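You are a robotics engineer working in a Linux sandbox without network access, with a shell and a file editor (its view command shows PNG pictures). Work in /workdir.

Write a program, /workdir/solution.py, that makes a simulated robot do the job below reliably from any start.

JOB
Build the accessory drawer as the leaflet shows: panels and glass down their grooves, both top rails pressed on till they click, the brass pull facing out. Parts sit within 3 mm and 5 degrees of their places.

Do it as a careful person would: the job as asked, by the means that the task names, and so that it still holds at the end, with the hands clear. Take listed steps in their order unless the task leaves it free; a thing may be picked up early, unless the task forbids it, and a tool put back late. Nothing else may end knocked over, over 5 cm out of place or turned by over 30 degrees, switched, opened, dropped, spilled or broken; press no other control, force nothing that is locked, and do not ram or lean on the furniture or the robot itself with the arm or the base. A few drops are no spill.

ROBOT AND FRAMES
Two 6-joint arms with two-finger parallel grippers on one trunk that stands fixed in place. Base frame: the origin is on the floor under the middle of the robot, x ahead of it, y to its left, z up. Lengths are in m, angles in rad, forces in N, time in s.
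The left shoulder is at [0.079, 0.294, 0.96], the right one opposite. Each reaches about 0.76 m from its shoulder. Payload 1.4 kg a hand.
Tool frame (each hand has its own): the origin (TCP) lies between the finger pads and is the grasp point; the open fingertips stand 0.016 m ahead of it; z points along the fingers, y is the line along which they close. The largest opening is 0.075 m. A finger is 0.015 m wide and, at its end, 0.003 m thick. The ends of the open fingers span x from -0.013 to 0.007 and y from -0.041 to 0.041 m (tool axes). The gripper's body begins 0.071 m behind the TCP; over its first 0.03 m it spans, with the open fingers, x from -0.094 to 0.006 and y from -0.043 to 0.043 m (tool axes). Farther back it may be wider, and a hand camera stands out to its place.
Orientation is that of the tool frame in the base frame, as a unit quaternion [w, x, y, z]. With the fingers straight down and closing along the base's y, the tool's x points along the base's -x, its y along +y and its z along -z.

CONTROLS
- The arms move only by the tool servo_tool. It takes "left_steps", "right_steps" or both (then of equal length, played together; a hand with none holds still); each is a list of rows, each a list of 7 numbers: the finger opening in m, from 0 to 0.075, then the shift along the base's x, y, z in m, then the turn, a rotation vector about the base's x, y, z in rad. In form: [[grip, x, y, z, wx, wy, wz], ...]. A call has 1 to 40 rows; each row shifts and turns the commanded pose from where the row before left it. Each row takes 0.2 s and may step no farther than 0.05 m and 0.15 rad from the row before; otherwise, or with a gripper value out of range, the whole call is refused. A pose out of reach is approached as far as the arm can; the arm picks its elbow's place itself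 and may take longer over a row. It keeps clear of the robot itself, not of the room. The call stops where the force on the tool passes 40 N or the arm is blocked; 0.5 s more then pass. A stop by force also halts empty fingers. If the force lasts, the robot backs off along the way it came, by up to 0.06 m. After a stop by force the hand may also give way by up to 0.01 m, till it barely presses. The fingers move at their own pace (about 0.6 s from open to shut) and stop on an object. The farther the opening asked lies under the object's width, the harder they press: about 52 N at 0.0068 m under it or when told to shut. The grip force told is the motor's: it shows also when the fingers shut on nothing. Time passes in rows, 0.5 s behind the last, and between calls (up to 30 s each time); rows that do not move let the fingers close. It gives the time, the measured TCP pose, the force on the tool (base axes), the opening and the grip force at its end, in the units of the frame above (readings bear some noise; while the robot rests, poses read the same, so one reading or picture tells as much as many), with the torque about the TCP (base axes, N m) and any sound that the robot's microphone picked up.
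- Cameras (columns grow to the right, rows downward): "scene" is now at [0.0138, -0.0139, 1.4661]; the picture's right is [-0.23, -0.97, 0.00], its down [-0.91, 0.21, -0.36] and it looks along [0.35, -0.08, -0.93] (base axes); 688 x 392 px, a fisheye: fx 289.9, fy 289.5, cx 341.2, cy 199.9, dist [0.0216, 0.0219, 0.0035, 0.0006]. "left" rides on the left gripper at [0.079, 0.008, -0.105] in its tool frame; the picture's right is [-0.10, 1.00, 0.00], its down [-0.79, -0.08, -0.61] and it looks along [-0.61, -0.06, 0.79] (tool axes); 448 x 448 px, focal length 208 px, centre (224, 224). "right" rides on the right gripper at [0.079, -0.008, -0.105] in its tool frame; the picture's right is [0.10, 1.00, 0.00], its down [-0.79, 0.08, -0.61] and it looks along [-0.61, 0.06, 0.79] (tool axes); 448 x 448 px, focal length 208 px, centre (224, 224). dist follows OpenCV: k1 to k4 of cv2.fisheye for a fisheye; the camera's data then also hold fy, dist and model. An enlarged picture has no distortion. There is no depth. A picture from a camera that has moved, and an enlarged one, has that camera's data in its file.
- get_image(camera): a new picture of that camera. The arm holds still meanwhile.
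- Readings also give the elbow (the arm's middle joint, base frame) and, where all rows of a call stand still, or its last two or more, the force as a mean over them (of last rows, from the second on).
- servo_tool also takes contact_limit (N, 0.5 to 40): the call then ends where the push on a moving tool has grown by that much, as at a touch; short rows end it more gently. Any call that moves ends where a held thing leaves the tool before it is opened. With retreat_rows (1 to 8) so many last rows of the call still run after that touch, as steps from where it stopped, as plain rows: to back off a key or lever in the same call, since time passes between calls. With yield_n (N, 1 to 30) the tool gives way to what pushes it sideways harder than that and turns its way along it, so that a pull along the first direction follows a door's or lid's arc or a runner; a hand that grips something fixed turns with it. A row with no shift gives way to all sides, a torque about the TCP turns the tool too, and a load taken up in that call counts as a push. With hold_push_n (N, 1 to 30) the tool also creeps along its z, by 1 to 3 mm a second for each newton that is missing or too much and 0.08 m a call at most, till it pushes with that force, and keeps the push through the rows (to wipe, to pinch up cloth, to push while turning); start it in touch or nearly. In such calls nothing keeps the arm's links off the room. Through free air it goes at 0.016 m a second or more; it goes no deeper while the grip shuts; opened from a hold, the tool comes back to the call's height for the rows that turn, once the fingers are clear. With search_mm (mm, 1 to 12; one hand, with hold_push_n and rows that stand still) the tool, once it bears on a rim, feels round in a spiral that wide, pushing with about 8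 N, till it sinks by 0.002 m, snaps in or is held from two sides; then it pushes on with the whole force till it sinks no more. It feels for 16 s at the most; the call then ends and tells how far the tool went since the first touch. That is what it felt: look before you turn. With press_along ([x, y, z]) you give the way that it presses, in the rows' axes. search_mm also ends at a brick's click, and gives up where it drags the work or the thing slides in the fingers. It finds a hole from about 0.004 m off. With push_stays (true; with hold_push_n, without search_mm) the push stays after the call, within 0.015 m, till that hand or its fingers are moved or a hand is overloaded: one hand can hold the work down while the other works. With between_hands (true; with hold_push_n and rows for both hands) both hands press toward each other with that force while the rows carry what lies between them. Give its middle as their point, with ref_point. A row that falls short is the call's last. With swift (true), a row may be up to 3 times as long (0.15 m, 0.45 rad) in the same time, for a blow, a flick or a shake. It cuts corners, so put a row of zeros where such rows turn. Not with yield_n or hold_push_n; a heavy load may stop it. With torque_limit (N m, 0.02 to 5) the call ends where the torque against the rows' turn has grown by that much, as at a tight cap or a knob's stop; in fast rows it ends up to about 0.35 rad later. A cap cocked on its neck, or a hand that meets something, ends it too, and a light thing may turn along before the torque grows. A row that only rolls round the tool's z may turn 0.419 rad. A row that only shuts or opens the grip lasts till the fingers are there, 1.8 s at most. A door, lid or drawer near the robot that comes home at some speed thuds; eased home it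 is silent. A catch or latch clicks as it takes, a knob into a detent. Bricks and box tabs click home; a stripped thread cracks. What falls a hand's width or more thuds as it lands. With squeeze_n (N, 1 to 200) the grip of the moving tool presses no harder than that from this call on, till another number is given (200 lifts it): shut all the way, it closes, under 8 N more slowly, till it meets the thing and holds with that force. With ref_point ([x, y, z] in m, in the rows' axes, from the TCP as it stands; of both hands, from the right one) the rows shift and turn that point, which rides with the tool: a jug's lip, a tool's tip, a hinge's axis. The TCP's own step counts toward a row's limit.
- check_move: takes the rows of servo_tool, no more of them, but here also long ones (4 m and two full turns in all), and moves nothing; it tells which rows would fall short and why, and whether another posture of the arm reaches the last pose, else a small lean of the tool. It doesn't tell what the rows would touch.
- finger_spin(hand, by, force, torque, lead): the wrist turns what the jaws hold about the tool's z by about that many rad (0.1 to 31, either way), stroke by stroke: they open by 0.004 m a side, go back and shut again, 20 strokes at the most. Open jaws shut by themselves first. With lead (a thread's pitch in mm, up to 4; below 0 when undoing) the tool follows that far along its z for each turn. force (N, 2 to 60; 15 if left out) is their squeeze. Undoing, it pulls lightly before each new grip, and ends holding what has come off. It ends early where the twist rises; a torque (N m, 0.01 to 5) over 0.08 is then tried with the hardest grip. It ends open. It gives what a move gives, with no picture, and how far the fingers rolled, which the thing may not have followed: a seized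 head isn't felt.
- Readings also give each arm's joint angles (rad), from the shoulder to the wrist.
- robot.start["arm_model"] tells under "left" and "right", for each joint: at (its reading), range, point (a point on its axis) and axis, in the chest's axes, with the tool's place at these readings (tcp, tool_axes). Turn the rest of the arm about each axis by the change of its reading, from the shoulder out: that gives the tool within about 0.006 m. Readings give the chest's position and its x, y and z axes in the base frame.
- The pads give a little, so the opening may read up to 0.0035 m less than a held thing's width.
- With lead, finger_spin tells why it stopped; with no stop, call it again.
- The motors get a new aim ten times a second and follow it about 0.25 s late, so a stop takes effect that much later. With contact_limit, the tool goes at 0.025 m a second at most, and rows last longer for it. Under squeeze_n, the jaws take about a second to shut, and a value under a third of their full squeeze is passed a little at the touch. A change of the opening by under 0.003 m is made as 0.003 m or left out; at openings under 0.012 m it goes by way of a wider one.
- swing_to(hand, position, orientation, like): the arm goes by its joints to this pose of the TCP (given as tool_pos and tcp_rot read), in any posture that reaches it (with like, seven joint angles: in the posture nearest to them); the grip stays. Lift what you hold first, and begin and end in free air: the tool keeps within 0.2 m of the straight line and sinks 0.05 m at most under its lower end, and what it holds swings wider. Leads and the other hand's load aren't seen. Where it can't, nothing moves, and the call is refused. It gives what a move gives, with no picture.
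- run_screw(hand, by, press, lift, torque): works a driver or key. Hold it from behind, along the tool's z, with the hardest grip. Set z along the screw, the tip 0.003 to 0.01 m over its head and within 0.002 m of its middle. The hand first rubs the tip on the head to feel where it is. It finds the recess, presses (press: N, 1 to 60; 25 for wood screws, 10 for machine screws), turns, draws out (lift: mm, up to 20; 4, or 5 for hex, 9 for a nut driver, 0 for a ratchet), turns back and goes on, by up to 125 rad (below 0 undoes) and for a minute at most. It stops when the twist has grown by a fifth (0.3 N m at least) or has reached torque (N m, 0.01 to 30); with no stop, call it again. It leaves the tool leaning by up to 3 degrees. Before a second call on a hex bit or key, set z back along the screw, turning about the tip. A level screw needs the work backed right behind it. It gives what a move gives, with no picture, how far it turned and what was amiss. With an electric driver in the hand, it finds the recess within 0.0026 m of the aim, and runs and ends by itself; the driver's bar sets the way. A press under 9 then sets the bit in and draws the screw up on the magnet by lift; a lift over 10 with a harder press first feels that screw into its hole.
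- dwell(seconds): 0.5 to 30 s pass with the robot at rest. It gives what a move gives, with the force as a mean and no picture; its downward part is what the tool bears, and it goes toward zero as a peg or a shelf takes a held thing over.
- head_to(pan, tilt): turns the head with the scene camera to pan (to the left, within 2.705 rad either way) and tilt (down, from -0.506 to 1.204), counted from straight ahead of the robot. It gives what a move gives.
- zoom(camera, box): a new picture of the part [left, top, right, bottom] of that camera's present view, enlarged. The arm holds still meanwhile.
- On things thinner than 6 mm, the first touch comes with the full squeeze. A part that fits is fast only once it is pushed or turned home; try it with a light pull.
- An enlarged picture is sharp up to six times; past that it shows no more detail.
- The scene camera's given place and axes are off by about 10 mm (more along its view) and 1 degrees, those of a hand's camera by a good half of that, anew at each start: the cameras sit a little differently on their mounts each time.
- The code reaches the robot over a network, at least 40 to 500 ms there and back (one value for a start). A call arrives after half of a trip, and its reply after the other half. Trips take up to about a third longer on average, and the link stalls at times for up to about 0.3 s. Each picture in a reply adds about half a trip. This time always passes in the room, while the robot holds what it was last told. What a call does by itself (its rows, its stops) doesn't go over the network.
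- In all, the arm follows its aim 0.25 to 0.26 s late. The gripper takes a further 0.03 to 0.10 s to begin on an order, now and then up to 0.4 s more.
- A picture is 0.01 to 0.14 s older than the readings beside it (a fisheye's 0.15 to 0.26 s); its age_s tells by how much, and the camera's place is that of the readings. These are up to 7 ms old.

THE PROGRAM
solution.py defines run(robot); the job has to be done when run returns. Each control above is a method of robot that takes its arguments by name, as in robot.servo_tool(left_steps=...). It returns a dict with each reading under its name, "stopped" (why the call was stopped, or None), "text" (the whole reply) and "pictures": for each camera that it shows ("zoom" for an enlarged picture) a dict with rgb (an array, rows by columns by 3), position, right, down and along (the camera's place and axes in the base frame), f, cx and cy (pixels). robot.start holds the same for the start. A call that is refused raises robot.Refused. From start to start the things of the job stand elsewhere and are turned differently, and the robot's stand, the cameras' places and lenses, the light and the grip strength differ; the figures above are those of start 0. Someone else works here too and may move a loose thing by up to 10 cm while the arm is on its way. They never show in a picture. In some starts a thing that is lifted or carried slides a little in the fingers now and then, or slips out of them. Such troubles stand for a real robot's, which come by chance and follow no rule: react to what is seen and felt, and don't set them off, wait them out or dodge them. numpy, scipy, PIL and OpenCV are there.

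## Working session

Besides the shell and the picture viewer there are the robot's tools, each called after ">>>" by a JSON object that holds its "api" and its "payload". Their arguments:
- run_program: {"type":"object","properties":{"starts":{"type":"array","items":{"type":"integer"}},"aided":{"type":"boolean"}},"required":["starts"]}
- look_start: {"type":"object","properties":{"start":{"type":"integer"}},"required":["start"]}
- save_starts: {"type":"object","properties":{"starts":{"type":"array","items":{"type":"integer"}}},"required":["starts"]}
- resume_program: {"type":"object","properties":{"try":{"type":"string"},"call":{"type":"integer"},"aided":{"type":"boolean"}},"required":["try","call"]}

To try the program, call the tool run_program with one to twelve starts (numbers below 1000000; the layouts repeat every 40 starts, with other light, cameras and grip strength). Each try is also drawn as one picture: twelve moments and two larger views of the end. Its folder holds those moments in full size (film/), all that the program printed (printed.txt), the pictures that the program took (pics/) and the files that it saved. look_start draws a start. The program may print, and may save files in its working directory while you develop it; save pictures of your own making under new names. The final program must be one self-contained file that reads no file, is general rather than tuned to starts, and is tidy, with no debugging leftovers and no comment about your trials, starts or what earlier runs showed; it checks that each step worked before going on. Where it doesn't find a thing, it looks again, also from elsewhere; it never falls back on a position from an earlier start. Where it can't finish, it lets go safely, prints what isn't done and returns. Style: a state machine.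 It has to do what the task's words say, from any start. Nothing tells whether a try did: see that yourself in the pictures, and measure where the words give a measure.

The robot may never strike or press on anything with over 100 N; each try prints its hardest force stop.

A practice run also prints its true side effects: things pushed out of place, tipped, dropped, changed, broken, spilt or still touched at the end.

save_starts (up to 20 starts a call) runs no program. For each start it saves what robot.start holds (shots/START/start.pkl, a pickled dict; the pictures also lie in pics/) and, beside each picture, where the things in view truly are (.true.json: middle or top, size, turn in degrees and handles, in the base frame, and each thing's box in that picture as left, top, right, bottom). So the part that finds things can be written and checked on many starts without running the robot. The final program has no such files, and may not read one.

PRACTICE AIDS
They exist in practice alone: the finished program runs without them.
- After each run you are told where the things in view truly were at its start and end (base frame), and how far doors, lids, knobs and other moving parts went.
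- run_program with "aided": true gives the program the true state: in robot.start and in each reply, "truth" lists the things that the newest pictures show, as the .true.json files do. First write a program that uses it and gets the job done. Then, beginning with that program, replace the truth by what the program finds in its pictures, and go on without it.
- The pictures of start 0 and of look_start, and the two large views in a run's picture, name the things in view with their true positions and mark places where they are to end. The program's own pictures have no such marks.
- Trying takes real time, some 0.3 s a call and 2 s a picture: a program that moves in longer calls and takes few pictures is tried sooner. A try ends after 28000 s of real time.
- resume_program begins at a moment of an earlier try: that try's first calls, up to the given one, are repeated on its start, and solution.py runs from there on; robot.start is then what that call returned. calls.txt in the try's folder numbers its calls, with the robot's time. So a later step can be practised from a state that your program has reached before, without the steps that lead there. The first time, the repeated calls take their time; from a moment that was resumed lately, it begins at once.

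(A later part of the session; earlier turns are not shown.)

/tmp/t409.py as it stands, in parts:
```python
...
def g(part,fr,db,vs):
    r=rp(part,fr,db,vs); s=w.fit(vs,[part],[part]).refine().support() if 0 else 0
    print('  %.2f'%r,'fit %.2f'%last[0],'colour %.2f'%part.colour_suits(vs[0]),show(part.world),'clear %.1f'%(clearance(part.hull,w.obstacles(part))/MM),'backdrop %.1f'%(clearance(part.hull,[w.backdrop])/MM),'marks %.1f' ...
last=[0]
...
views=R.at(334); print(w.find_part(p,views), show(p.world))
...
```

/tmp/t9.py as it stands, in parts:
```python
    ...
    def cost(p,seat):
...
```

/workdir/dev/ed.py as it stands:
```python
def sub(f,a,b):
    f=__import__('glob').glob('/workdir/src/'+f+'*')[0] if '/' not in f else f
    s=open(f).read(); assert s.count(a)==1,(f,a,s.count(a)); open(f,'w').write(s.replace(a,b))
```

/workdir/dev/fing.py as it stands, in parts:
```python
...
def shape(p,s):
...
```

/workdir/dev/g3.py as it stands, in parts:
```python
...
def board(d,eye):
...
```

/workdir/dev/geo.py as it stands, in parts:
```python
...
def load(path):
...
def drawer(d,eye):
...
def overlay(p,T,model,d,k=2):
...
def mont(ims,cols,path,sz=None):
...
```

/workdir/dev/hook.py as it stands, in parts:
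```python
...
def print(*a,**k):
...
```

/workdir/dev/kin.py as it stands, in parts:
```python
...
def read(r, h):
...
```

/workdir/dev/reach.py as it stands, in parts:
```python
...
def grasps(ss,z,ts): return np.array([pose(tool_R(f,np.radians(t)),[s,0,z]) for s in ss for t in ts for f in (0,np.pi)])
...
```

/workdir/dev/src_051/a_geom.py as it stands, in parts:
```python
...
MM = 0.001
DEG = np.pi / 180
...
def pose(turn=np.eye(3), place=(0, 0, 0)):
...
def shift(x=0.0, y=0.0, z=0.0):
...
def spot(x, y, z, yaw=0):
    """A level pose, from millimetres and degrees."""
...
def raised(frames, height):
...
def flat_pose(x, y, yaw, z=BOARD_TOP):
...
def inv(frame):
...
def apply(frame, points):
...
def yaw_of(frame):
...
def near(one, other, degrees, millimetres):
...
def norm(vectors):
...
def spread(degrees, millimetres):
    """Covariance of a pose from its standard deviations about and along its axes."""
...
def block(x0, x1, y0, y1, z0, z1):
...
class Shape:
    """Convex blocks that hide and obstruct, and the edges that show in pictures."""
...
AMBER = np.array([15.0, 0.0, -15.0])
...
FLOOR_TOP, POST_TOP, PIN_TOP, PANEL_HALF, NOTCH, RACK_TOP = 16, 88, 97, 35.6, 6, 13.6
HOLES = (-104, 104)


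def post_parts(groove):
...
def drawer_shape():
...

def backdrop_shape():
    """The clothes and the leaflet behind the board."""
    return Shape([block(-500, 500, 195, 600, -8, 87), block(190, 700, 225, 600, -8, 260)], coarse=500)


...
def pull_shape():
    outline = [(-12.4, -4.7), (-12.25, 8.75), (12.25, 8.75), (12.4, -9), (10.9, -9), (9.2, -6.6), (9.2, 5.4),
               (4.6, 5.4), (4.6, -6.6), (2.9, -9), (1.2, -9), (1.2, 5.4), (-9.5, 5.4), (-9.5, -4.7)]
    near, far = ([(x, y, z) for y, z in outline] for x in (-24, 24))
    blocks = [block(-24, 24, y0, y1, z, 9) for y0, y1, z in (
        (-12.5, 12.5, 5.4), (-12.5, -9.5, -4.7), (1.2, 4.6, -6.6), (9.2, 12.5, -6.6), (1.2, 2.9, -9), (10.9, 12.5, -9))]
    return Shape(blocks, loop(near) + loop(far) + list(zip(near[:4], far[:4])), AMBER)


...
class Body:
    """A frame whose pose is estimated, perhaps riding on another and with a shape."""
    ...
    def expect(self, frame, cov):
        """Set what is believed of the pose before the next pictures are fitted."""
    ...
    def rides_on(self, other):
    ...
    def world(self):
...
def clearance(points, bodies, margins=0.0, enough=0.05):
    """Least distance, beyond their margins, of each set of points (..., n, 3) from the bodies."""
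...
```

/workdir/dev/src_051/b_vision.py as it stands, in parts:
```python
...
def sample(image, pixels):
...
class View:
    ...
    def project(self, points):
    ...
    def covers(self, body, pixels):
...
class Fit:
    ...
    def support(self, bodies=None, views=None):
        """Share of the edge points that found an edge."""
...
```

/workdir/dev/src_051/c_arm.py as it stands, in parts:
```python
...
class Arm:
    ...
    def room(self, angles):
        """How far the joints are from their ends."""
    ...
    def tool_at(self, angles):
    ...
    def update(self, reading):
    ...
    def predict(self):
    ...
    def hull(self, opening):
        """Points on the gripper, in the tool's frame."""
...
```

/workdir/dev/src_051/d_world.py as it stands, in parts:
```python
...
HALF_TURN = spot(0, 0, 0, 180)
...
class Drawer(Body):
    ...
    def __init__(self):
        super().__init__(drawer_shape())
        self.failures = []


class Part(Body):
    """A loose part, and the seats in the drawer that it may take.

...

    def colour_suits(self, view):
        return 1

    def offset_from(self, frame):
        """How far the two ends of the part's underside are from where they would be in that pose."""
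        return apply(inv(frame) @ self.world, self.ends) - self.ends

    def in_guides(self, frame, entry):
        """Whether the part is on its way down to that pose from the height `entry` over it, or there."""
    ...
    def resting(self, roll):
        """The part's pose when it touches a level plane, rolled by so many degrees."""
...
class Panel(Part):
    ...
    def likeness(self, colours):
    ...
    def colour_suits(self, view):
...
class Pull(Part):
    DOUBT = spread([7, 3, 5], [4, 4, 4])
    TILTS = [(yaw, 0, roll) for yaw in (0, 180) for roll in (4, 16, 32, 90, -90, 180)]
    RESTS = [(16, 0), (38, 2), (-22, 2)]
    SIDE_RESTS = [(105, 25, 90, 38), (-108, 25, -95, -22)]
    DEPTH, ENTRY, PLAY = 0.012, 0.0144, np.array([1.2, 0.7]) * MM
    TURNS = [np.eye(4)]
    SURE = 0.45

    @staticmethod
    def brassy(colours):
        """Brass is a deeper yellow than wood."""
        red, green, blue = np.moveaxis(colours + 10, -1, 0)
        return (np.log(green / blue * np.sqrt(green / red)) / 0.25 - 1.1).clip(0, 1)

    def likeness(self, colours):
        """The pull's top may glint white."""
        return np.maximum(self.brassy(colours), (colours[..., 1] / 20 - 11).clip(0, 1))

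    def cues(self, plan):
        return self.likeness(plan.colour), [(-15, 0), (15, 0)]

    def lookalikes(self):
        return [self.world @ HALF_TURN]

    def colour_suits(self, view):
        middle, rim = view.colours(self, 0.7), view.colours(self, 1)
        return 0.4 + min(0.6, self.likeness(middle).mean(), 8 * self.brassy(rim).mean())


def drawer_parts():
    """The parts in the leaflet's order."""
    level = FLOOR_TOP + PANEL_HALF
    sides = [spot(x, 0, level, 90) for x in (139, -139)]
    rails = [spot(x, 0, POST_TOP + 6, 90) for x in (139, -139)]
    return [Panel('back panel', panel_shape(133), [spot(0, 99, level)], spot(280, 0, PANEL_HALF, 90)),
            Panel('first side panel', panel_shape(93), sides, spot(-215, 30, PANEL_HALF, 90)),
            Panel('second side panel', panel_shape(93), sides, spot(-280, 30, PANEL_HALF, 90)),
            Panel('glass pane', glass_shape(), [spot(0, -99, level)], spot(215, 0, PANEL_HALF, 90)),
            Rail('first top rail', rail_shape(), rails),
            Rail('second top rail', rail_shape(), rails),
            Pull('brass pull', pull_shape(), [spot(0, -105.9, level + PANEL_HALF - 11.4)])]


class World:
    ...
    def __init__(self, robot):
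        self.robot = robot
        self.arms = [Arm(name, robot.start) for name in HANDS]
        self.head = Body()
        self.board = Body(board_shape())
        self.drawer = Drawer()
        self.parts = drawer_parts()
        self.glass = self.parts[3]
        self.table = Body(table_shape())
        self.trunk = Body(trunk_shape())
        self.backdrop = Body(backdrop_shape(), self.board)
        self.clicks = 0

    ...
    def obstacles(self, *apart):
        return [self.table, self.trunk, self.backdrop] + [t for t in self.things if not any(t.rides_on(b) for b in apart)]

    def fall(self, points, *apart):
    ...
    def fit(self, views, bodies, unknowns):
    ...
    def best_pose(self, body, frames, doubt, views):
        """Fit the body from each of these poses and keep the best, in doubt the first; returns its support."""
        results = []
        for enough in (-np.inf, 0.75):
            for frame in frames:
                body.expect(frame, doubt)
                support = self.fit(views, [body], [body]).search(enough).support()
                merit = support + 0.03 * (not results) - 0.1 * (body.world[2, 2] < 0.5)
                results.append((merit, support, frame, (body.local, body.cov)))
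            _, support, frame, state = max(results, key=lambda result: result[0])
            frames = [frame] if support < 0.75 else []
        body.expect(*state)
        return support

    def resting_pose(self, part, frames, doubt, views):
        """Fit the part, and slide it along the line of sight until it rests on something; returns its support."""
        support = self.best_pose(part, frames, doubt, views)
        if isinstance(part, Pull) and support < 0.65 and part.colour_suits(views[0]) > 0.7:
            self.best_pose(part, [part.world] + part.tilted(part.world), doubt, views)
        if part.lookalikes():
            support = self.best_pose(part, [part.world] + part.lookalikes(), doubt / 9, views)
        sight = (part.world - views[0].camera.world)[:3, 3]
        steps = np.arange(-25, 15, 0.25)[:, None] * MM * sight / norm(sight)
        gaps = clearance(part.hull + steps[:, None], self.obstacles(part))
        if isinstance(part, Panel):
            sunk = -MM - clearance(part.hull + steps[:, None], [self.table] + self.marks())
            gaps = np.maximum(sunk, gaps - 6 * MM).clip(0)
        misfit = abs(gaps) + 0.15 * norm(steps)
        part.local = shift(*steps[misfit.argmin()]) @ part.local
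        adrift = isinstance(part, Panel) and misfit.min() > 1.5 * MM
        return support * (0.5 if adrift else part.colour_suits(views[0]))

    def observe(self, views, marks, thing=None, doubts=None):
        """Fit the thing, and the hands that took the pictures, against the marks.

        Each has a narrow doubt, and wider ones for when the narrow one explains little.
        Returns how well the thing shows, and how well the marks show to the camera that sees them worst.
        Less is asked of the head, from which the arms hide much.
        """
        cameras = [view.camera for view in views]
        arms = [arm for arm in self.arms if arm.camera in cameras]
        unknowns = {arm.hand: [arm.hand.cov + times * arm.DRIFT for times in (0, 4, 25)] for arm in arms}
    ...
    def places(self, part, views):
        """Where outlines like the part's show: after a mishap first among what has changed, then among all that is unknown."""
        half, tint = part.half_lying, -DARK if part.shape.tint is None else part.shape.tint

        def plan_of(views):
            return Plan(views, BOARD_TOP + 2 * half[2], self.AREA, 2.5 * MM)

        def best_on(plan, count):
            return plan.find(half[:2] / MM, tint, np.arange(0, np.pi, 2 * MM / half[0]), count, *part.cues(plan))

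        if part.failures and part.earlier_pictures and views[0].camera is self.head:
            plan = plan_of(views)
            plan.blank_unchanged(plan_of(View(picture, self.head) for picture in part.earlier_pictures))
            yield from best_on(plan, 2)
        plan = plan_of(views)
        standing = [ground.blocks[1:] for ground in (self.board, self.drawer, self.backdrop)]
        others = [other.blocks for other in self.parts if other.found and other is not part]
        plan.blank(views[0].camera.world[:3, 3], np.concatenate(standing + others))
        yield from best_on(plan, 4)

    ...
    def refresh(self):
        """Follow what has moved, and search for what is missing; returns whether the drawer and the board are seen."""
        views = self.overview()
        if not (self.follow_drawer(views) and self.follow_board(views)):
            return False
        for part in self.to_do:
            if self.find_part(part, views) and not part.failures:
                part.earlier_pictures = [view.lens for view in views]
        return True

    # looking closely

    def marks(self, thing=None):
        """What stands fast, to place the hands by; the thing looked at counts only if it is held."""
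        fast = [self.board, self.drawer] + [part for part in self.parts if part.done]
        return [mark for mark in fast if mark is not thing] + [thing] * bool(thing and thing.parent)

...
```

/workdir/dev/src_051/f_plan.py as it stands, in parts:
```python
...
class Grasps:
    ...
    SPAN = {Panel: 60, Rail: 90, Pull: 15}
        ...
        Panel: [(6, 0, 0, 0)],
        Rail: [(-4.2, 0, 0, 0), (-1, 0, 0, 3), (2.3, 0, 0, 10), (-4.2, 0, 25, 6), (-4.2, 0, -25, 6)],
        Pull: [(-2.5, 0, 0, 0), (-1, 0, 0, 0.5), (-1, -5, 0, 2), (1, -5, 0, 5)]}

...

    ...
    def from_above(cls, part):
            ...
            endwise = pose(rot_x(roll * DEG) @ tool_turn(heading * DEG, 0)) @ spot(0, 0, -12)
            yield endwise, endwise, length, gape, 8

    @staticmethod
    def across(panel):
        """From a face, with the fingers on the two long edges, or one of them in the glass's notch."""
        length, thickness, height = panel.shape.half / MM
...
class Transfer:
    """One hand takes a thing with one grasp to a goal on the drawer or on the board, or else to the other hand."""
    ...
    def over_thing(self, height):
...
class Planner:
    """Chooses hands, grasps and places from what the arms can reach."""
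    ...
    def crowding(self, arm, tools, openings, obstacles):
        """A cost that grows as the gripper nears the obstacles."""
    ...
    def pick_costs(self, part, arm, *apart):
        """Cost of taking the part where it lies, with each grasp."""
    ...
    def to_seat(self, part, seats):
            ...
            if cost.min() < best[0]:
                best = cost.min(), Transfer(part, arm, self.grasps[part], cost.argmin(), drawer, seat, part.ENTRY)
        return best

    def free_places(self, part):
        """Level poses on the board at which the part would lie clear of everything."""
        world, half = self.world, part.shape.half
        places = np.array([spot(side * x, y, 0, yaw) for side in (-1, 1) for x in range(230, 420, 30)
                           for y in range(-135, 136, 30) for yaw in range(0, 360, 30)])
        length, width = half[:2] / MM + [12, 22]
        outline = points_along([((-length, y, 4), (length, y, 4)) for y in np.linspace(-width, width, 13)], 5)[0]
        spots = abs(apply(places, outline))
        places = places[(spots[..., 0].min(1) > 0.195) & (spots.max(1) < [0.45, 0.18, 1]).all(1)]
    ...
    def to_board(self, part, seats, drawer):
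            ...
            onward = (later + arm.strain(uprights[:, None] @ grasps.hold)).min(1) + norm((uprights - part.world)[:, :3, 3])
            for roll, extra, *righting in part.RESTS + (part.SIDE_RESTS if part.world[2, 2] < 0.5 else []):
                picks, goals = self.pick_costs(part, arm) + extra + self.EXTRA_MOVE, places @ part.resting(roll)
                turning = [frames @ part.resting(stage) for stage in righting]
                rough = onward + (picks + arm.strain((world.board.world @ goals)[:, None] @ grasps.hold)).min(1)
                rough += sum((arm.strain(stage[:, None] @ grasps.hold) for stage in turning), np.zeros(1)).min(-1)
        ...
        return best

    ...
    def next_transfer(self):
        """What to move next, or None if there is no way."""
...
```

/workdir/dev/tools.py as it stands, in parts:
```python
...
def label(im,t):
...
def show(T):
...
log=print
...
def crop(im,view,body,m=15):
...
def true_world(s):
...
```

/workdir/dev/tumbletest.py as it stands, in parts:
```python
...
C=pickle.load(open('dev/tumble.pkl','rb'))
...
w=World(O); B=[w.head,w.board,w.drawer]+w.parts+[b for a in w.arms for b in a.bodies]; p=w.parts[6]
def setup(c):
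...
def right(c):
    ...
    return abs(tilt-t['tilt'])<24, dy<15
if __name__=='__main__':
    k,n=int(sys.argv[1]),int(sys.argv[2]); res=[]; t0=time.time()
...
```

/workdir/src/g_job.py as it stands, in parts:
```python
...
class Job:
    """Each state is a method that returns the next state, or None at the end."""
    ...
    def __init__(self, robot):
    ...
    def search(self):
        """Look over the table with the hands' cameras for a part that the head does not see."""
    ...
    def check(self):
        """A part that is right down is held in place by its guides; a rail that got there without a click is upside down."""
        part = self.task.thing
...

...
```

```bash
cd /workdir && python - <<'EOF'
exec(open('dev/ed.py').read())
sub('a_',"list(zip(near[:4], far[:4])), AMBER)","[(a, b) for a, b in zip(near, far) if a[2] != 5.4], AMBER)")
sub('d_',"""        super().__init__(drawer_shape())
        self.failures = []
""","""        super().__init__(drawer_shape())
        self.failures = []

    def blemish(self, view):
        return 0
""")
sub('d_',"""    def colour_suits(self, view):
        return 1

    def offset_from""","""    def colour_suits(self, view):
        return 1

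    def blemish(self, view):
        \"\"\"How much the picture shows on the part that should not be there in its present pose.\"\"\"
        return 0

    def offset_from""")
sub('d_',"""        return 0.4 + min(0.6, self.likeness(middle).mean(), 8 * self.brassy(rim).mean())
""","""        return 0.4 + min(0.6, self.likeness(middle).mean(), 8 * self.brassy(rim).mean())

    def blemish(self, view):
        \"\"\"The top is plain, while the underside has ribs.\"\"\"
        eye = (inv(self.world) @ view.camera.world)[1:3, 3]
        top = np.array([[(x, y, 8.75) for x in range(-18, 19, 3)] for y in np.arange(-9, 9.1, 0.5)]) * MM
        light = np.log(sample(view.image, view.project(apply(self.world, top))[0]).sum(-1) + 60)
        stripes = abs(np.median(light[3:] - light[:-3], 1)).max()
        return np.interp(stripes, (0.3, 0.8), (0, 0.35)) * (eye[1] > 0.35 * norm(eye))
""")
sub('d_',"""                support = self.fit(views, [body], [body]).search(enough).support()
                merit""","""                support = self.fit(views, [body], [body]).search(enough).support() - body.blemish(views[0])
                merit""")
EOF
export OMP_NUM_THREADS=1; python dev/tumbletest.py 0 2 > /tmp/o0 & python dev/tumbletest.py 1 2 > /tmp/o1; wait; cat /tmp/o0 /tmp/o1
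```

```text
4s:TILTyaw 0.30 t11 r-48; 20s:TILT 0.06 t16 r-71; 22s:TILTyaw 0.70 t180 r-66; 24H:TILT 0.84 t180 r-2; 28H:TILT 0.89 t170 r-91; 42H:TILTyaw 0.77 t94 r33; 50H:TILTyaw 0.87 t180 r-3; 52H:TILTyaw 0.85 t180 r-3; 60H:TILT 0.87 t180 r33; 70H: 0.47 t21 r8; 88H:yaw 0.44 t38 r24; 90H:yaw 0.42 t38 r25; 92H:yaw 0.50 t34 r27; 94H:yaw 0.41 t34 r23; 96H:yaw 0.45 t34 r23; 98H:TILT 0.69 t34 r101; 104H:TILTyaw 0.00 t16 r-66; 106H:yaw 0.18 t16 r4; 112s:TILT 0.55 t170 r89; 114H:TILT 0.82 t170 r88; 
head 27 tilt wrong 4 yaw wrong 2 mean 0.73
hand 50 tilt wrong 9 yaw wrong 10 mean 0.79 90s
15s:yaw 0.31 t16 r2; 17s:TILTyaw 0.22 t180 r15; 27H:TILTyaw 0.77 t170 r-85; 29s:TILT 0.56 t180 r32; 41s:yaw 0.37 t94 r82; 43H:TILTyaw 0.32 t94 r16; 55s:TILTyaw 0.32 t180 r-24; 57H:TILTyaw 0.34 t180 r3; 69H: 0.46 t21 r15; 77s:yaw 0.49 t16 r2; 87s: 0.25 t38 r20; 89H:yaw 0.42 t38 r21; 91s:yaw 0.37 t34 r32; 93H:yaw 0.58 t34 r-27; 95s:yaw 0.53 t34 r17; 97H:TILTyaw 0.65 t34 r83; 103s:yaw 0.21 t16 r32; 105H:TILTyaw 0.15 t16 r-67; 113H:TILTyaw 0.63 t170 r96; 117H:TILT 0.88 t180 r29; 123H:TILTyaw 0.91 t180 r31; 125H:TILTyaw 0.89 t180 r36; 
head 35 tilt wrong 3 yaw wrong 8 mean 0.63
hand 42 tilt wrong 9 yaw wrong 10 mean 0.80 104s
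```

```bash
cd /workdir && cat > /tmp/v.py <<'EOF'
exec(open('dev/tumbletest.py').read().replace("__name__=='__main__'","0"))
ims=[]
for i in map(int,sys.argv[1:]):
    c=C[i]; v=setup(c); r=w.resting_pose(p,c['frames'],c['doubt'],[v])
    ims.append(label(cv2.resize(crop(overlay(v,[p],[p],k=1,step=7),v,p,25),(210,210)),'%d %.2f t%d r%.0f'%(i,r,c['true']['tilt'],Rotation.from_matrix(p.world[:3,:3]).as_euler('ZYX',degrees=True)[2])))
mont(ims,6,210)
EOF
export OMP_NUM_THREADS=1; python /tmp/v.py 24 28 42 50 60 70 88 98 114 27 57 113 117 123 125 22 29 112
```

```text
(no output)
```

View /tmp/a.png

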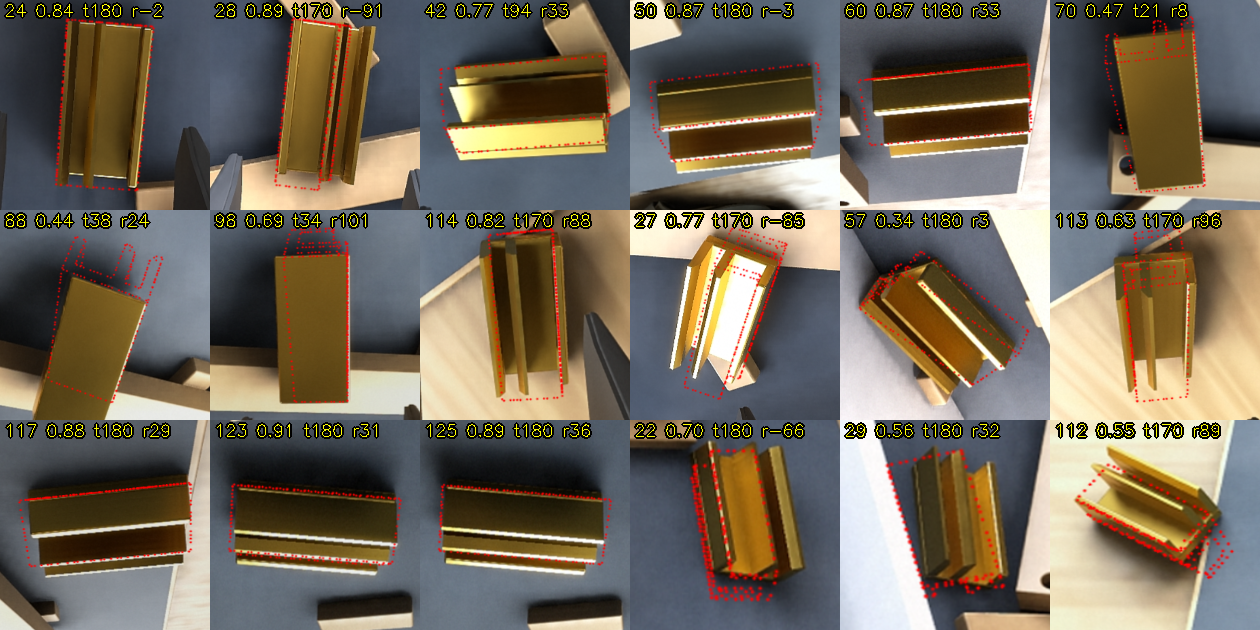

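```bash
cd /workdir && cat > /tmp/fits.py <<'EOF'
exec(open('dev/tumbletest.py').read().replace("__name__=='__main__'","0"))
k=int(sys.argv[1]); res={}
for i,c in list(enumerate(C))[k::2]:
    v=setup(c); res[i]=[]
    for f in c['frames']:
        p.expect(f,c['doubt']); s=w.fit([v],[p],[p]).search(-np.inf).support(); res[i].append((p.local,s))
pickle.dump(res,open('/tmp/fits%d.pkl'%k,'wb'))
EOF
export OMP_NUM_THREADS=1; python /tmp/fits.py 0 & python /tmp/fits.py 1; wait
cat > /tmp/feat.py <<'EOF'
exec(open('dev/tumbletest.py').read().replace("__name__=='__main__'","0"))
F={**pickle.load(open('/tmp/fits0.pkl','rb')),**pickle.load(open('/tmp/fits1.pkl','rb'))}
PLAIN=np.array([((-9.5,8.75),(9.5,8.75)),((-12.35,-2),(-12.35,5.5)),((12.35,5.5),(12.35,-6))])
def feats(view):
    eye=(inv(p.world)@view.camera.world)[1:3,3]; out=[]
    for one,other in PLAIN:
        dy,dz=other-one
        pts=np.array([[(x,y,z) for x in range(-18,19,3)] for y,z in np.linspace(one,other,int(2*norm(other-one)))])*MM
        light=np.log(sample(view.image,view.project(apply(p.world,pts))[0]).sum(-1)+60)
        out.append(abs(np.median(light[3:]-light[:-3],1)).max()*(eye@[-dz,dy]>0.35*norm(eye)*norm(other-one)))
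    px=view.project(apply(p.world,p.shape.hull*[0.8,1.3,1.4]))[0]; px=px[~view.covers(p,px)]
    spill=p.brassy(sample(view.image,px[None])).mean() if len(px) else 0
    return out[0],max(out[1:]),spill
rows=[]
for i,c in enumerate(C):
    v=setup(c)
    for j,(f,s) in enumerate(F[i]):
        p.local=f; rows.append((i,c['cams'][0]>0,all(right(c)),c['true']['tilt'],j==0,f[2,2]<0.5,s,*feats(v)))
r=np.array(rows,float); np.save('/tmp/feat.npy',r)
np.set_printoptions(precision=2)
for name,m in (('right up',(r[:,2]==1)&(r[:,3]<45)),('right side',(r[:,2]==1)&(r[:,3]>45)&(r[:,3]<130)),('right down',(r[:,2]==1)&(r[:,3]>130)),('wrong, true down',(r[:,2]==0)&(r[:,3]>130)),('wrong, true up',(r[:,2]==0)&(r[:,3]<45))):
    m=m&(r[:,6]>0.72); print(name.ljust(17),m.sum(),*[np.percentile(r[m,k],[10,50,75,90,98]) for k in (6,7,8,9)])
EOF
python /tmp/feat.py
cat > /tmp/tune.py <<'EOF'
import numpy as np,itertools
r=np.load('/tmp/feat.npy'); G=[r[r[:,0]==i] for i in np.unique(r[:,0])]; G=[g for g in G if (g[:,2]*g[:,6]>0.55).any()]
print(len(G),'cases with a right candidate',sum(g[0,3]>45 for g in G),'tipped')
out=[]
for t0,t1,wt,s0,ws,p0,wp,prior in itertools.product((.15,.3),(.5,.8),(.2,.35),(.3,.6),(0,.05,.1,.2),(.03,.1),(0,.3,.6,1),(0,.05,.1)):
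    bad=[0,0]
    for g in G:
        m=g[:,6]-np.interp(g[:,7],(t0,t1),(0,wt))-np.interp(g[:,8],(s0,s0+.5),(0,ws))-wp*np.maximum(g[:,9]-p0,0)-prior*g[:,5]+.03*g[:,4]
        bad[int(g[0,3]>45)]+=not g[m.argmax(),2]
    out.append((sum(bad),bad,(t0,t1,wt,s0,ws,p0,wp,prior)))
out.sort()
for o in out[:8]: print(o)
for pr in (.05,.1): print([o for o in out if o[2][-1]==pr][0])
print([o for o in out if o[2][4]==0][0])
EOF
python /tmp/tune.py
```

```text
right up          168 [0.77 0.87 0.91 0.93 0.95] [0.   0.01 0.03 0.05 0.09] [0.   0.   0.   0.15 0.31] [0.   0.   0.01 0.04 0.06]
right side        18 [0.77 0.87 0.92 0.95 0.98] [0.   0.   0.   0.01 0.02] [0.1  0.26 0.31 0.59 0.71] [0.   0.   0.   0.01 0.03]
right down        42 [0.85 0.89 0.92 0.94 0.95] [0. 0. 0. 0. 0.] [0.   0.08 0.54 0.66 0.9 ] [0.   0.   0.   0.   0.02]
wrong, true down  91 [0.74 0.8  0.85 0.88 0.91] [0.   0.71 1.12 1.36 1.67] [0.   0.31 1.09 1.53 1.72] [0.   0.17 0.4  0.55 0.7 ]
wrong, true up    36 [0.73 0.76 0.79 0.86 0.92] [0.   0.02 0.05 0.33 0.88] [0.   0.01 0.04 0.08 0.83] [0.   0.01 0.44 0.56 0.64]
112 cases with a right candidate 43 tipped
(0, [0, 0], (0.15, 0.5, 0.2, 0.3, 0, 0.03, 0.3, 0))
(0, [0, 0], (0.15, 0.5, 0.2, 0.3, 0, 0.03, 0.6, 0))
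(0, [0, 0], (0.15, 0.5, 0.2, 0.3, 0, 0.03, 1, 0))
(0, [0, 0], (0.15, 0.5, 0.2, 0.3, 0, 0.03, 1, 0.05))
(0, [0, 0], (0.15, 0.5, 0.2, 0.3, 0, 0.1, 0.6, 0))
(0, [0, 0], (0.15, 0.5, 0.2, 0.3, 0, 0.1, 1, 0))
(0, [0, 0], (0.15, 0.5, 0.2, 0.3, 0.05, 0.03, 0.3, 0))
(0, [0, 0], (0.15, 0.5, 0.2, 0.3, 0.05, 0.03, 0.6, 0))
(0, [0, 0], (0.15, 0.5, 0.2, 0.3, 0, 0.03, 1, 0.05))
(0, [0, 0], (0.15, 0.5, 0.2, 0.3, 0.05, 0.03, 1, 0.1))
(0, [0, 0], (0.15, 0.5, 0.2, 0.3, 0, 0.03, 0.3, 0))
```

```bash
cd /workdir && python - <<'EOF'
exec(open('dev/ed.py').read())
sub('d_',"""    def blemish(self, view):
        return 0


class Part""","""    def suspicion(self, view):
        return 0


class Part""")
sub('d_',"""    def blemish(self, view):
        \"\"\"How much the picture shows on the part that should not be there in its present pose.\"\"\"
        return 0
""","""    def suspicion(self, view):
        \"\"\"What speaks against the present pose, however well its edges fit.\"\"\"
        return 0.1 * (self.world[2, 2] < 0.5)
""")
s=open('src/d_world.py').read()
a=s.index('    def blemish(self, view):\n        """The top'); b=s.index('\n\ndef drawer_parts')
s=s[:a]+'''    def suspicion(self, view):
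        """Ribs where the plain top should be, and brass outside the outline, betray a pull that lies otherwise."""
        eye = (inv(self.world) @ view.camera.world)[1:3, 3]
        top = np.array([[(x, y, 8.75) for x in range(-18, 19, 3)] for y in np.arange(-9.5, 9.6, 0.5)]) * MM
        light = np.log(sample(view.image, view.project(apply(self.world, top))[0]).sum(-1) + 60)
        ribs = abs(np.median(light[3:] - light[:-3], 1)).max() * (eye[1] > 0.35 * norm(eye))
        around = view.project(apply(self.world, self.shape.hull * [0.8, 1.3, 1.4]))[0]
        outside = ~view.covers(self, around)
        spill = self.brassy(sample(view.image, around[None]))[0] @ outside / (outside.sum() + 1)
        return np.interp(ribs, (0.15, 0.5), (0, 0.25)) + np.clip(spill - 0.04, 0, 0.3) + 0.4 * super().suspicion(view)
'''+s[b:]
open('src/d_world.py','w').write(s)
sub('d_',""".search(enough).support() - body.blemish(views[0])
                merit = support + 0.03 * (not results) - 0.1 * (body.world[2, 2] < 0.5)""",""".search(enough).support()
                merit = support + 0.03 * (not results) - body.suspicion(views[0])""")
EOF
export OMP_NUM_THREADS=1; python dev/tumbletest.py 0 2 > /tmp/o0 & python dev/tumbletest.py 1 2 > /tmp/o1; wait; cat /tmp/o0 /tmp/o1
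```

```text
4s:TILTyaw 0.30 t11 r-48; 20s:TILT 0.06 t16 r-71; 70H: 0.47 t21 r8; 88H:yaw 0.41 t38 r24; 90H:yaw 0.42 t38 r25; 92H:yaw 0.50 t34 r27; 94H:TILTyaw 0.36 t34 r9; 96H:TILTyaw 0.46 t34 r9; 98H:TILTyaw 0.51 t34 r-6; 104H:TILTyaw 0.00 t16 r-66; 106H:yaw 0.18 t16 r4; 
head 27 tilt wrong 2 yaw wrong 1 mean 0.74
hand 50 tilt wrong 4 yaw wrong 8 mean 0.79 86s
15s:TILTyaw 0.25 t16 r43; 17s:TILTyaw 0.28 t180 r-3; 29s:yaw 0.40 t180 r180; 41s:TILTyaw 0.27 t94 r7; 43H:TILT 0.33 t94 r-16; 55s:TILTyaw 0.32 t180 r-24; 69H: 0.46 t21 r15; 75s:yaw 0.24 t16 r7; 77s:yaw 0.49 t16 r2; 87s:TILTyaw 0.22 t38 r6; 89H:yaw 0.42 t38 r21; 91s: 0.35 t34 r15; 93H:yaw 0.55 t34 r27; 95s:TILTyaw 0.53 t34 r6; 97H:TILT 0.51 t34 r8; 103s:yaw 0.22 t16 r8; 105H:TILTyaw 0.15 t16 r-64; 
head 35 tilt wrong 6 yaw wrong 10 mean 0.61
hand 42 tilt wrong 3 yaw wrong 3 mean 0.81 94s
```

```bash
cd /workdir && export OMP_NUM_THREADS=1; (timeout 170 python dev/pullsim.py 0 20 > /tmp/o0 & timeout 170 python dev/pullsim.py 20 40 > /tmp/o1; wait); cat /tmp/o0 /tmp/o1 | tr '\n' ';'; cat > /tmp/p401.py <<'EOF'
exec(open('/workdir/dev/tools.py').read())
import warnings; warnings.simplefilter('ignore')
w=true_world(1); w.head.local=pose(place=(0.02,0,1.47)); P=Planner(w)
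for a in w.arms:
    a.tool=a.tool_at(a.rest_angles); a.predict()
for p,k in zip(w.parts[:6],(0,0,1,0,0,1)): p.parent,p.local,p.done,p.found=w.drawer,p.seats[k],True,True
pull=w.parts[-1]; w.drawer.local=flat_pose(.448,-.032,-98*DEG); P.drags=3
print(show(w.board.world))
for dx in (0,-.006,.006):
  for yaw in (83,-97):
    pull.local=flat_pose(.244+dx,.03,yaw*DEG,0.74)@pull.resting(16)
    T=P.next_transfer(); print(dx,yaw,T and (T.thing.name,T.arm.name,T.base is w.board,show(T.take)),[P.pick_costs(pull,a).min().round(1) for a in w.arms])
EOF
python /tmp/p401.py
```

```text
0 (-193 -187 r-95) L-22 seatL 11s;1 (378 -154 r-95) R-22 seatR 9s;2 (192 -140 r-95) DRAG DRAG R-108 R-22 seatR 18s;3 (-221 56 r90) L38 seatL 10s;4 (-104 57 r-95) L-22 seatL 12s;5 (259 -35 r180) R105 R38 seatR 19s;6 (151 -161 r180) R105 R38 seatR 14s;7 (314 -198 r90) R38 seatR 9s;8 (409 -98 r90) R16 seatR 11s;9 (-179 -7 r180) L105 L38 seatL 31s;10 (-246 65 r180) FAIL 2s;11 (377 -1 r90) R38 seatR 9s;12 (375 -139 r90) R16 seatR 12s;20 (-360 -168 r90) L105 L16 seatL 23s;21 (404 -65 r90) R16 seatR 11s;22 (410 73 r90) R16 seatR 11s;23 (119 -159 r180) L105 L38 seatL 21s;24 (-272 6 r90) L38 seatL 9s;25 (-420 -131 r90) L16 seatL 11s;26 (340 -123 r90) R105 R16 seatR 20s;27 (-156 -161 r180) L-108 L-22 seatL 27s;28 (-143 80 r90) L105 L16 seatL 22s;29 (-403 -74 r-95) L-22 seatL 12s;(432.1 -34.0 748.0 | y-89.0 p0.0 r0.0)
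0 83 None [np.float64(inf), np.float64(inf)]
0 -97 ('brass pull', 'right', False, '(0.0 1.4 14.9 | y0.0 p0.0 r175.0)') [np.float64(12.8), np.float64(3.0)]
-0.006 83 ('brass pull', 'left', True, '(-18.9 0.0 16.0 | y-0.0 p-14.0 r180.0)') [np.float64(3.6), np.float64(3.7)]
-0.006 -97 ('brass pull', 'right', True, '(-18.9 1.5 15.9 | y1.2 p-13.9 r174.8)') [np.float64(25.3), np.float64(8.4)]
0.006 83 None [np.float64(inf), np.float64(inf)]
0.006 -97 ('brass pull', 'right', False, '(0.0 1.4 14.9 | y0.0 p0.0 r175.0)') [np.float64(6.4), np.float64(2.0)]
```

```bash
cd /workdir && cp -r src dev/src_053 && export OMP_NUM_THREADS=1 && (mkdir -p /tmp/old && cp src/*.py /tmp/old/; ls dev/snaps | tr '\n' ' ') && grep -n "backdrop" src/*.py && python - <<'EOF'
exec(open('dev/ed.py').read())
sub('a_','''def backdrop_shape():
    """The clothes and the leaflet behind the board."""
    return Shape([block(-500, 500, 195, 600, -8, 87), block(190, 700, 225, 600, -8, 260)], coarse=500)
''','''def clothes_shape():
    return Shape([block(-500, 500, CLOTHES_HEM, 600, -8, 87)], coarse=500)


def leaflet_shape():
    return Shape([block(190, 700, 225, 600, -8, 260)], coarse=500)
''')
sub('a_',"HOLES = (-104, 104)\n","HOLES = (-104, 104)\nCLOTHES_HEM = 195\n")
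sub('d_',"""        self.backdrop = Body(backdrop_shape(), self.board)
""","""        self.clothes = Body(clothes_shape(), self.board)
        self.leaflet = Body(leaflet_shape(), self.board)
""")
sub('d_',"""        return [self.table, self.trunk, self.backdrop] + [t for t in self.things if not any(t.rides_on(b) for b in apart)]
""","""        fixtures = [self.table, self.trunk, self.clothes, self.leaflet]
        return fixtures + [thing for thing in self.things if not any(thing.rides_on(body) for body in apart)]
""")
sub('d_',"(self.board, self.drawer, self.backdrop)]","(self.board, self.drawer)] + [self.leaflet.blocks]")
sub('d_',"""        sight = (part.world - views[0].camera.world)[:3, 3]
        steps = np.arange(-25, 15, 0.25)[:, None] * MM * sight / norm(sight)
        gaps = clearance(part.hull + steps[:, None], self.obstacles(part))
        if isinstance(part, Panel):
            sunk = -MM - clearance(part.hull + steps[:, None], [self.table] + self.marks())
            gaps = np.maximum(sunk, gaps - 6 * MM).clip(0)
        misfit = abs(gaps) + 0.15 * norm(steps)
        part.local = shift(*steps[misfit.argmin()]) @ part.local
        adrift = isinstance(part, Panel) and misfit.min() > 1.5 * MM
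        return support * (0.5 if adrift else part.colour_suits(views[0]))
""","""        sight = (part.world - views[0].camera.world)[:3, 3]
        steps = np.arange(-25, 30 if isinstance(part, Panel) else 15, 0.25)[:, None] * MM * sight / norm(sight)
        gaps = self.unrest(part, part.hull + steps[:, None])
        best = (gaps + 0.15 * norm(steps)).argmin()
        part.local = shift(*steps[best]) @ part.local
        if isinstance(part, Panel) and gaps[best] > 1.5 * MM:
            return support / 2
        if isinstance(part, Panel) and norm(steps[best]) > 8 * MM:
            support = self.best_pose(part, [part.world], spread(1, 1.5), views)
        return support * part.colour_suits(views[0])

    def unrest(self, part, hulls):
        \"\"\"How far the part is from resting, with its hull at each of these places; a panel needs a bearing under both halves.\"\"\"
        bearers = [body for body in self.obstacles(part) if body is not self.clothes]
        if not isinstance(part, Panel):
            return abs(clearance(hulls, bearers))
        afloat = np.maximum(*(clearance(hulls[:, way * part.shape.hull[:, 0] > -0.01], bearers) for way in (1, -1)))
        sunk = -clearance(hulls, [self.table] + self.marks())
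        return np.maximum(sunk - MM, afloat - 5 * MM).clip(0)
""")
sub('d_',"""                part.earlier_pictures = [view.lens for view in views]
        return True
""","""                part.earlier_pictures = [view.lens for view in views]
        self.push_back_clothes()
        return True

    def push_back_clothes(self):
        \"\"\"The space that is kept for the clothes cannot be filled where a part has come to lie.\"\"\"
        farthest = max(apply(inv(self.board.world), thing.hull)[:, 1].max() for thing in self.things)
        self.clothes.local = shift(y=(farthest + 0.03 - CLOTHES_HEM * MM) * (farthest > 0.18))
""")
sub('d_',"""    SIDE_RESTS = [(105, 25, 90, 38), (-108, 25, -95, -22)]""","""    SIDE_RESTS = [(105, 25, 90, 38), (-108, 25, -95, -22), (90, 45, 90, 38), (-95, 45, -95, -22), (180, 60, 180, 105)]""")
sub('f_',"""            yield endwise, endwise, length, gape, 8
""","""            yield endwise, endwise, length, gape, 8
            if not roll % 12:
                shallow = endwise @ spot(0, 0, -6)
                yield shallow, shallow, length, gape, 16
""")
sub('f_',"""            for roll, extra, *righting in part.RESTS + (part.SIDE_RESTS if part.world[2, 2] < 0.5 else []):
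""","""            for roll, extra, *righting in part.RESTS + (part.SIDE_RESTS if part.world[2, 2] < 0.5 else []):
                if extra > best[0]:
                    break
""")
EOF
cat > dev/resume.py <<'EOF'
# practice only: go on from a moment of an earlier try at which both arms are parked (aided)
_survey=Job.survey; _rs={}
def survey(j):
    if _rs: return _survey(j)
    _rs[1]=1; w=j.world; r=j.robot.head_to(pan=0,tilt=1.06); w.update(r)
    T=j.robot.get_image(camera='scene')['truth']; g=lambda n:[t for t in T if n in t['name']]
    for p in w.parts[:DONE]: p.done=True
    w.survey(); d=g('drawer floor')[0]
    if np.cos(yaw_of(w.drawer.world)-d['yaw']*DEG)<0: w.drawer.local=w.drawer.local@HALF_TURN
    for p,k in list(zip(w.parts,(0,0,1,0,0,1)))[:DONE]: p.parent,p.local,p.found=w.drawer,p.seats[k],True
    p=w.parts[DONE]; p.found=False; p.local=raised(w.drawer.world@p.seats[0],0.1)
    j.planner.drags=2
    p.failures.append(Transfer(p,None,j.planner.grasps[p],0)); j.troubles=1
    return j.look_round
Job.survey=survey
_plan=Job.plan
Job.plan=lambda j: None if j.world.parts[DONE].done else _plan(j)
EOF
sed -i 's/w.backdrop/w.clothes/' /tmp/t409.py; (python /tmp/t409.py | cut -c1-90 > /tmp/o0; python /tmp/p401.py >> /tmp/o0; python dev/pullsim.py 10 11 >> /tmp/o0) & (timeout 300 python dev/fallen2.py _ > /tmp/o1); wait; cat /tmp/o0 /tmp/o1 | cut -c1-200
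```

```text
024_start35_73.pkl 024_start60_146.pkl 024_start65_16.pkl 024_start66_89.pkl 025_start0_214.pkl 025_start12_10.pkl 025_start17_199.pkl 025_start21_108.pkl 025_start25_244.pkl 025_start26_218.pkl 025_start30_195.pkl 025_start3_72.pkl 025_start5_144.pkl 025_start9_99.pkl 026_start30_253.pkl 026_start60_279.pkl 027_start26_264.pkl 049_start315_246.pkl 050_start185_153.pkl src/a_geom.py:237:def backdrop_shape():
src/d_world.py:249:        self.backdrop = Body(backdrop_shape(), self.board)
src/d_world.py:264:        return [self.table, self.trunk, self.backdrop] + [t for t in self.things if not any(t.rides_on(b) for b in apart)]
src/d_world.py:469:        standing = [ground.blocks[1:] for ground in (self.board, self.drawer, self.backdrop)]
True True (369.8 -94.2 748.0 | y-90.3 p0.0 r0.0) (393.2 -112.9 748.0 | y79.4 p0.0 r0.0)
True (392.6 -113.0 748.0 | y79.8 p0.0 r0.0)
  0.67 fit 0.67 colour 1.00 (514.5 -130.4 800.0 | y73.5 p0.6 r9.4) clear 0.2 backdrop 5.3 
  0.06 fit 0.06 colour 1.00 (370.2 -308.4 783.6 | y-0.5 p-0.0 r0.2) clear -0.0 backdrop 50
  0.16 fit 0.16 colour 1.00 (368.1 -297.8 783.1 | y-0.3 p-0.2 r-4.7) clear -0.9 backdrop 5
  0.67 fit 0.81 colour 0.82 (532.2 -157.7 769.3 | y73.5 p0.4 r93.6) clear -28.7 backdrop -
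  0.54 fit 0.66 colour 0.82 (506.3 -130.6 812.2 | y63.0 p14.9 r97.6) clear -31.0 backdrop 
  0.34 fit 0.40 colour 0.83 (511.1 -226.2 771.1 | y73.4 p0.5 r93.7) clear -18.5 backdrop -
  0.24 fit 0.48 colour 0.88 (501.5 -168.4 810.6 | y41.9 p37.1 r79.1) clear -18.3 backdrop 
  0.36 fit 0.44 colour 0.80 (523.9 -238.9 754.3 | y74.6 p-0.5 r85.9) clear -19.9 backdrop 
  0.38 fit 0.44 colour 0.86 (480.2 -195.9 823.1 | y52.1 p27.8 r92.0) clear -16.2 backdrop 
  0.40 fit 0.81 colour 0.82 (532.2 -157.7 769.2 | y73.5 p0.4 r93.6) clear -28.7 backdrop -
  0.53 fit 0.65 colour 0.82 (506.4 -130.7 812.0 | y63.0 p14.9 r97.6) clear -31.1 backdrop 
  0.49 fit 0.65 colour 0.75 (240.2 -93.9 764.6 | y79.5 p0.5 r-110.7) clear 1.1 backdrop 50
  0.32 fit 0.64 colour 0.73 (233.8 -101.6 778.4 | y-87.2 p13.2 r-75.8) clear -7.6 backdrop
  0.40 fit 0.53 colour 0.76 (214.2 -379.3 772.0 | y89.5 p-0.2 r-49.1) clear -1.2 backdrop 
  0.33 fit 0.66 colour 0.74 (205.0 -323.4 863.0 | y-90.0 p2.3 r-89.8) clear 19.3 backdrop 
True (514.5 -130.4 800.0 | y73.5 p0.6 r9.4)
(432.1 -34.0 748.0 | y-89.0 p0.0 r0.0)
0 83 None [np.float64(inf), np.float64(inf)]
0 -97 ('brass pull', 'right', False, '(0.0 1.4 14.9 | y0.0 p0.0 r175.0)') [np.float64(12.8), np.float64(3.0)]
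-0.006 83 ('brass pull', 'left', True, '(-18.9 0.0 16.0 | y-0.0 p-14.0 r180.0)') [np.float64(3.6), np.float64(3.7)]
-0.006 -97 ('brass pull', 'right', True, '(-18.9 1.5 15.9 | y1.2 p-13.9 r174.8)') [np.float64(25.3), np.float64(8.4)]
0.006 83 None [np.float64(inf), np.float64(inf)]
0.006 -97 ('brass pull', 'right', False, '(0.0 1.4 14.9 | y0.0 p0.0 r175.0)') [np.float64(6.4), np.float64(2.0)]
10 (-246 65 r180) L-108 L-22 seatL 18sTraceback (most recent call last):
  File "/workdir/dev/fallen2.py", line 6, in <module>
    w=load_snap(f); views=w.overview(); w.follow_drawer(views); p=w.to_do[0]
  File "<string>", line 97, in load_snap
  File "<string>", line 87, in load_case
  File "<string>", line 41, in __init__
FileNotFoundError: [Errno 2] No such file or directory: 'runs/024_start35/pics'
```

```bash
cd /workdir && export OMP_NUM_THREADS=1 && python - <<'EOF'
exec(open('dev/ed.py').read())
sub('d_',"""        afloat = np.maximum(*(clearance(hulls[:, way * part.shape.hull[:, 0] > -0.01], bearers) for way in (1, -1)))
""","""        halves = [way * part.shape.hull[:, axis] > -0.01 for way in (1, -1) for axis in (0, 2)[:1 + (part.world[2, 2] < 0.5)]]
        afloat = np.max([clearance(hulls[:, half], bearers) for half in halves], 0)
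""")
sub('d_',"a panel needs a bearing under both halves.","a panel needs a bearing under each half.")
sub('f_',"(1, -5, 0, 5)]}","(1, -5, 0, 5), (4, -8, 0, 14)]}")
EOF
ls -d runs/02[5-7]*/pics runs/049_start315/pics runs/050_start185/pics 2>/dev/null | wc -l
sed "s#exec(open('/workdir/dev/tools.py').read())#exec(open('/workdir/dev/tools.py').read().replace('/workdir/src/','/tmp/old/'))#" dev/fallen2.py > /tmp/fallen_old.py
L=$(for f in dev/snaps/*.pkl; do b=$(basename $f .pkl); [ -d runs/${b%_*}/pics ] && echo $b; done); echo $L
(timeout 330 python /tmp/fallen_old.py $L > /tmp/o0 2>&1; python /tmp/p401.py > /tmp/o2) & (timeout 330 python dev/fallen2.py $L > /tmp/o1 2>&1; python /tmp/t409.py | cut -c1-70 | sed -n '6p;12p;$p' > /tmp/o3); wait; grep -v true /tmp/o0 | cut -c1-150; echo; cut -c1-150 /tmp/o1; cat /tmp/o2 /tmp/o3
```

```text
2
049_start315_246 050_start185_153
049_start315_246.pkl glass pane False (476.0 50.8 923.3 | y43.9 p-1.7 r-0.1) 0.09 0.11 0.11 0.20 0.40 0.53 0.22 0.53 0.40 0.25 0.37 0.38 0.27 19s
050_start185_153.pkl first side panel True (453.3 -15.5 798.8 | y-29.6 p0.1 r-0.0) 0.11 0.15 0.22 0.94 0.30 0.25 0.34 0.28 0.53 0.34 0.48 0.26 0.69 0.

049_start315_246.pkl glass pane False (476.0 50.8 923.3 | y43.9 p-1.7 r-0.1) 0.09 0.11 0.11 0.27 0.43 0.53 0.22 0.53 0.40 0.36 0.37 0.38 0.27 21s
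    true {((0.461, 0.037, 0.807), 36.0, 90, (0.764, 0.85))}
050_start185_153.pkl first side panel True (453.3 -15.5 798.8 | y-29.6 p0.1 r-0.0) 0.11 0.15 0.22 0.94 0.30 0.25 0.46 0.28 0.53 0.34 0.49 0.42 0.35 0.
    true {((0.555, 0.291, 0.784), -90.0, 0, (0.748, 0.819)), ((0.457, -0.007, 0.8), -119.0, 0, (0.764, 0.835))}
(432.1 -34.0 748.0 | y-89.0 p0.0 r0.0)
0 83 ('brass pull', 'right', True, '(1.9 2.3 20.5 | y179.0 p-6.9 r-171.9)') [np.float64(14.2), np.float64(14.2)]
0 -97 ('brass pull', 'right', False, '(0.0 1.4 14.9 | y0.0 p0.0 r175.0)') [np.float64(12.8), np.float64(3.0)]
-0.006 83 ('brass pull', 'left', True, '(-18.9 0.0 16.0 | y-0.0 p-14.0 r180.0)') [np.float64(3.6), np.float64(3.7)]
-0.006 -97 ('brass pull', 'right', True, '(-18.9 1.5 15.9 | y1.2 p-13.9 r174.8)') [np.float64(25.3), np.float64(8.4)]
0.006 83 ('brass pull', 'right', True, '(1.9 2.3 20.5 | y179.0 p-6.9 r-171.9)') [np.float64(14.2), np.float64(14.3)]
0.006 -97 ('brass pull', 'right', False, '(0.0 1.4 14.9 | y0.0 p0.0 r175.0)') [np.float64(6.4), np.float64(2.0)]
  0.75 fit 0.90 colour 0.83 (545.3 -159.0 751.9 | y73.5 p0.5 r92.2) cl
  0.75 fit 0.90 colour 0.83 (545.3 -159.0 751.9 | y73.5 p0.5 r92.2) cl
True (514.5 -130.4 800.0 | y73.5 p0.6 r9.4)
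```

```bash
cd /workdir && python - <<'EOF'
exec(open('dev/ed.py').read())
sub('f_',"""                best = cost.min(), Transfer(part, arm, self.grasps[part], cost.argmin(), drawer, seat, part.ENTRY)
        return best
""","""                best = cost.min(), Transfer(part, arm, self.grasps[part], cost.argmin(), drawer, seat, part.ENTRY)
        if best[1] and isinstance(part, Panel) and part.failures:
            self.widen(best[1])
        return best

    def widen(self, task):
        \"\"\"A panel that was dropped may topple at a touch, so the fingers open wider if they have room.\"\"\"
        opening = task.opening + 0.02
        if np.isfinite(self.crowding(task.arm, task.over_thing(0)[None], np.array([opening]), self.world.obstacles())[0]):
            task.opening = opening
""")
s=open('dev/resume.py').read()
s=s.replace("    for p in w.parts[:DONE]: p.done=True","    global DONE; DONE=6 if any(t['centre'][2]>0.83 for t in g('rail')) else 3\n    for p in w.parts[:DONE]: p.done=True").replace("j: None if j.world.parts[DONE].done","j: None if j.world.parts[DONE].done")
open('dev/resume.py','w').write(s)
EOF
sh dev/mk dev/resume.py
```

```text
(no output)
```

>>> {"api": "resume_program", "payload": {"try": "052_start409", "call": 333, "aided": true}}

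```text
start 409: the program crashed; ended at 481 s after 0 calls; force stops 0; side effects: none; picture: runs/054_start409/film.png
truly, at the start (base frame, m): drawer floor middle [0.41, -0.123, 0.796], turned 79.0 degrees; side panel middle [0.419, 0.111, 0.784], turned -90.0 degrees; side panel middle [0.419, 0.176, 0.784], turned -90.0 degrees; back panel middle [0.384, -0.383, 0.784], turned 0.0 degrees; glass pane middle [0.385, -0.318, 0.784], turned 0.0 degrees; brass pull middle [0.232, 0.098, 0.756], turned 18.0 degrees; top rail middle [0.404, 0.339, 0.755], turned 38.0 degrees; top rail middle [0.371, -0.514, 0.754], turned -176.0 degrees; grey work board middle [0.387, -0.103, 0.752], turned -90.0 degrees; olive lounge shorts middle [0.699, 0.135, 0.77], its own corners (two of the hem, then the upper outer ends) [[0.748, 0.126, 0.741], [0.744, 0.237, 0.741], [0.627, 0.26, 0.744], [0.602, 0.118, 0.743]], the middle of its top edge [0.676, 0.216, 0.741], 19% lying open
truly, at the end (base frame, m): drawer floor middle [0.41, -0.123, 0.796], turned 80.0 degrees; side panel middle [0.386, -0.259, 0.8], turned -100.0 degrees; side panel middle [0.436, 0.014, 0.8], turned -100.0 degrees; back panel middle [0.313, -0.104, 0.8], turned 80.0 degrees; glass pane middle [0.565, -0.167, 0.75], turned 73.0 degrees; brass pull middle [0.255, 0.248, 0.756], turned 90.0 degrees; top rail middle [0.404, 0.339, 0.755], turned 38.0 degrees; top rail middle [0.371, -0.514, 0.754], turned -176.0 degrees
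Traceback (most recent call last):
  File "solution.py", line 2620, in run
    JOB=Job(Recorder(robot))
  File "solution.py", line 2184, in __init__
    self.world = World(robot)
                 ~~~~~^^^^^^^
  File "solution.py", line 1198, in __init__
    self.arms = [Arm(name, robot.start) for name in HANDS]
                 ~~~^^^^^^^^^^^^^^^^^^^
  File "solution.py", line 771, in __init__
    self.lens = start['pictures'][name]
                ~~~~~~~~~~~~~~~~~^^^^^^
KeyError: 'left'
```

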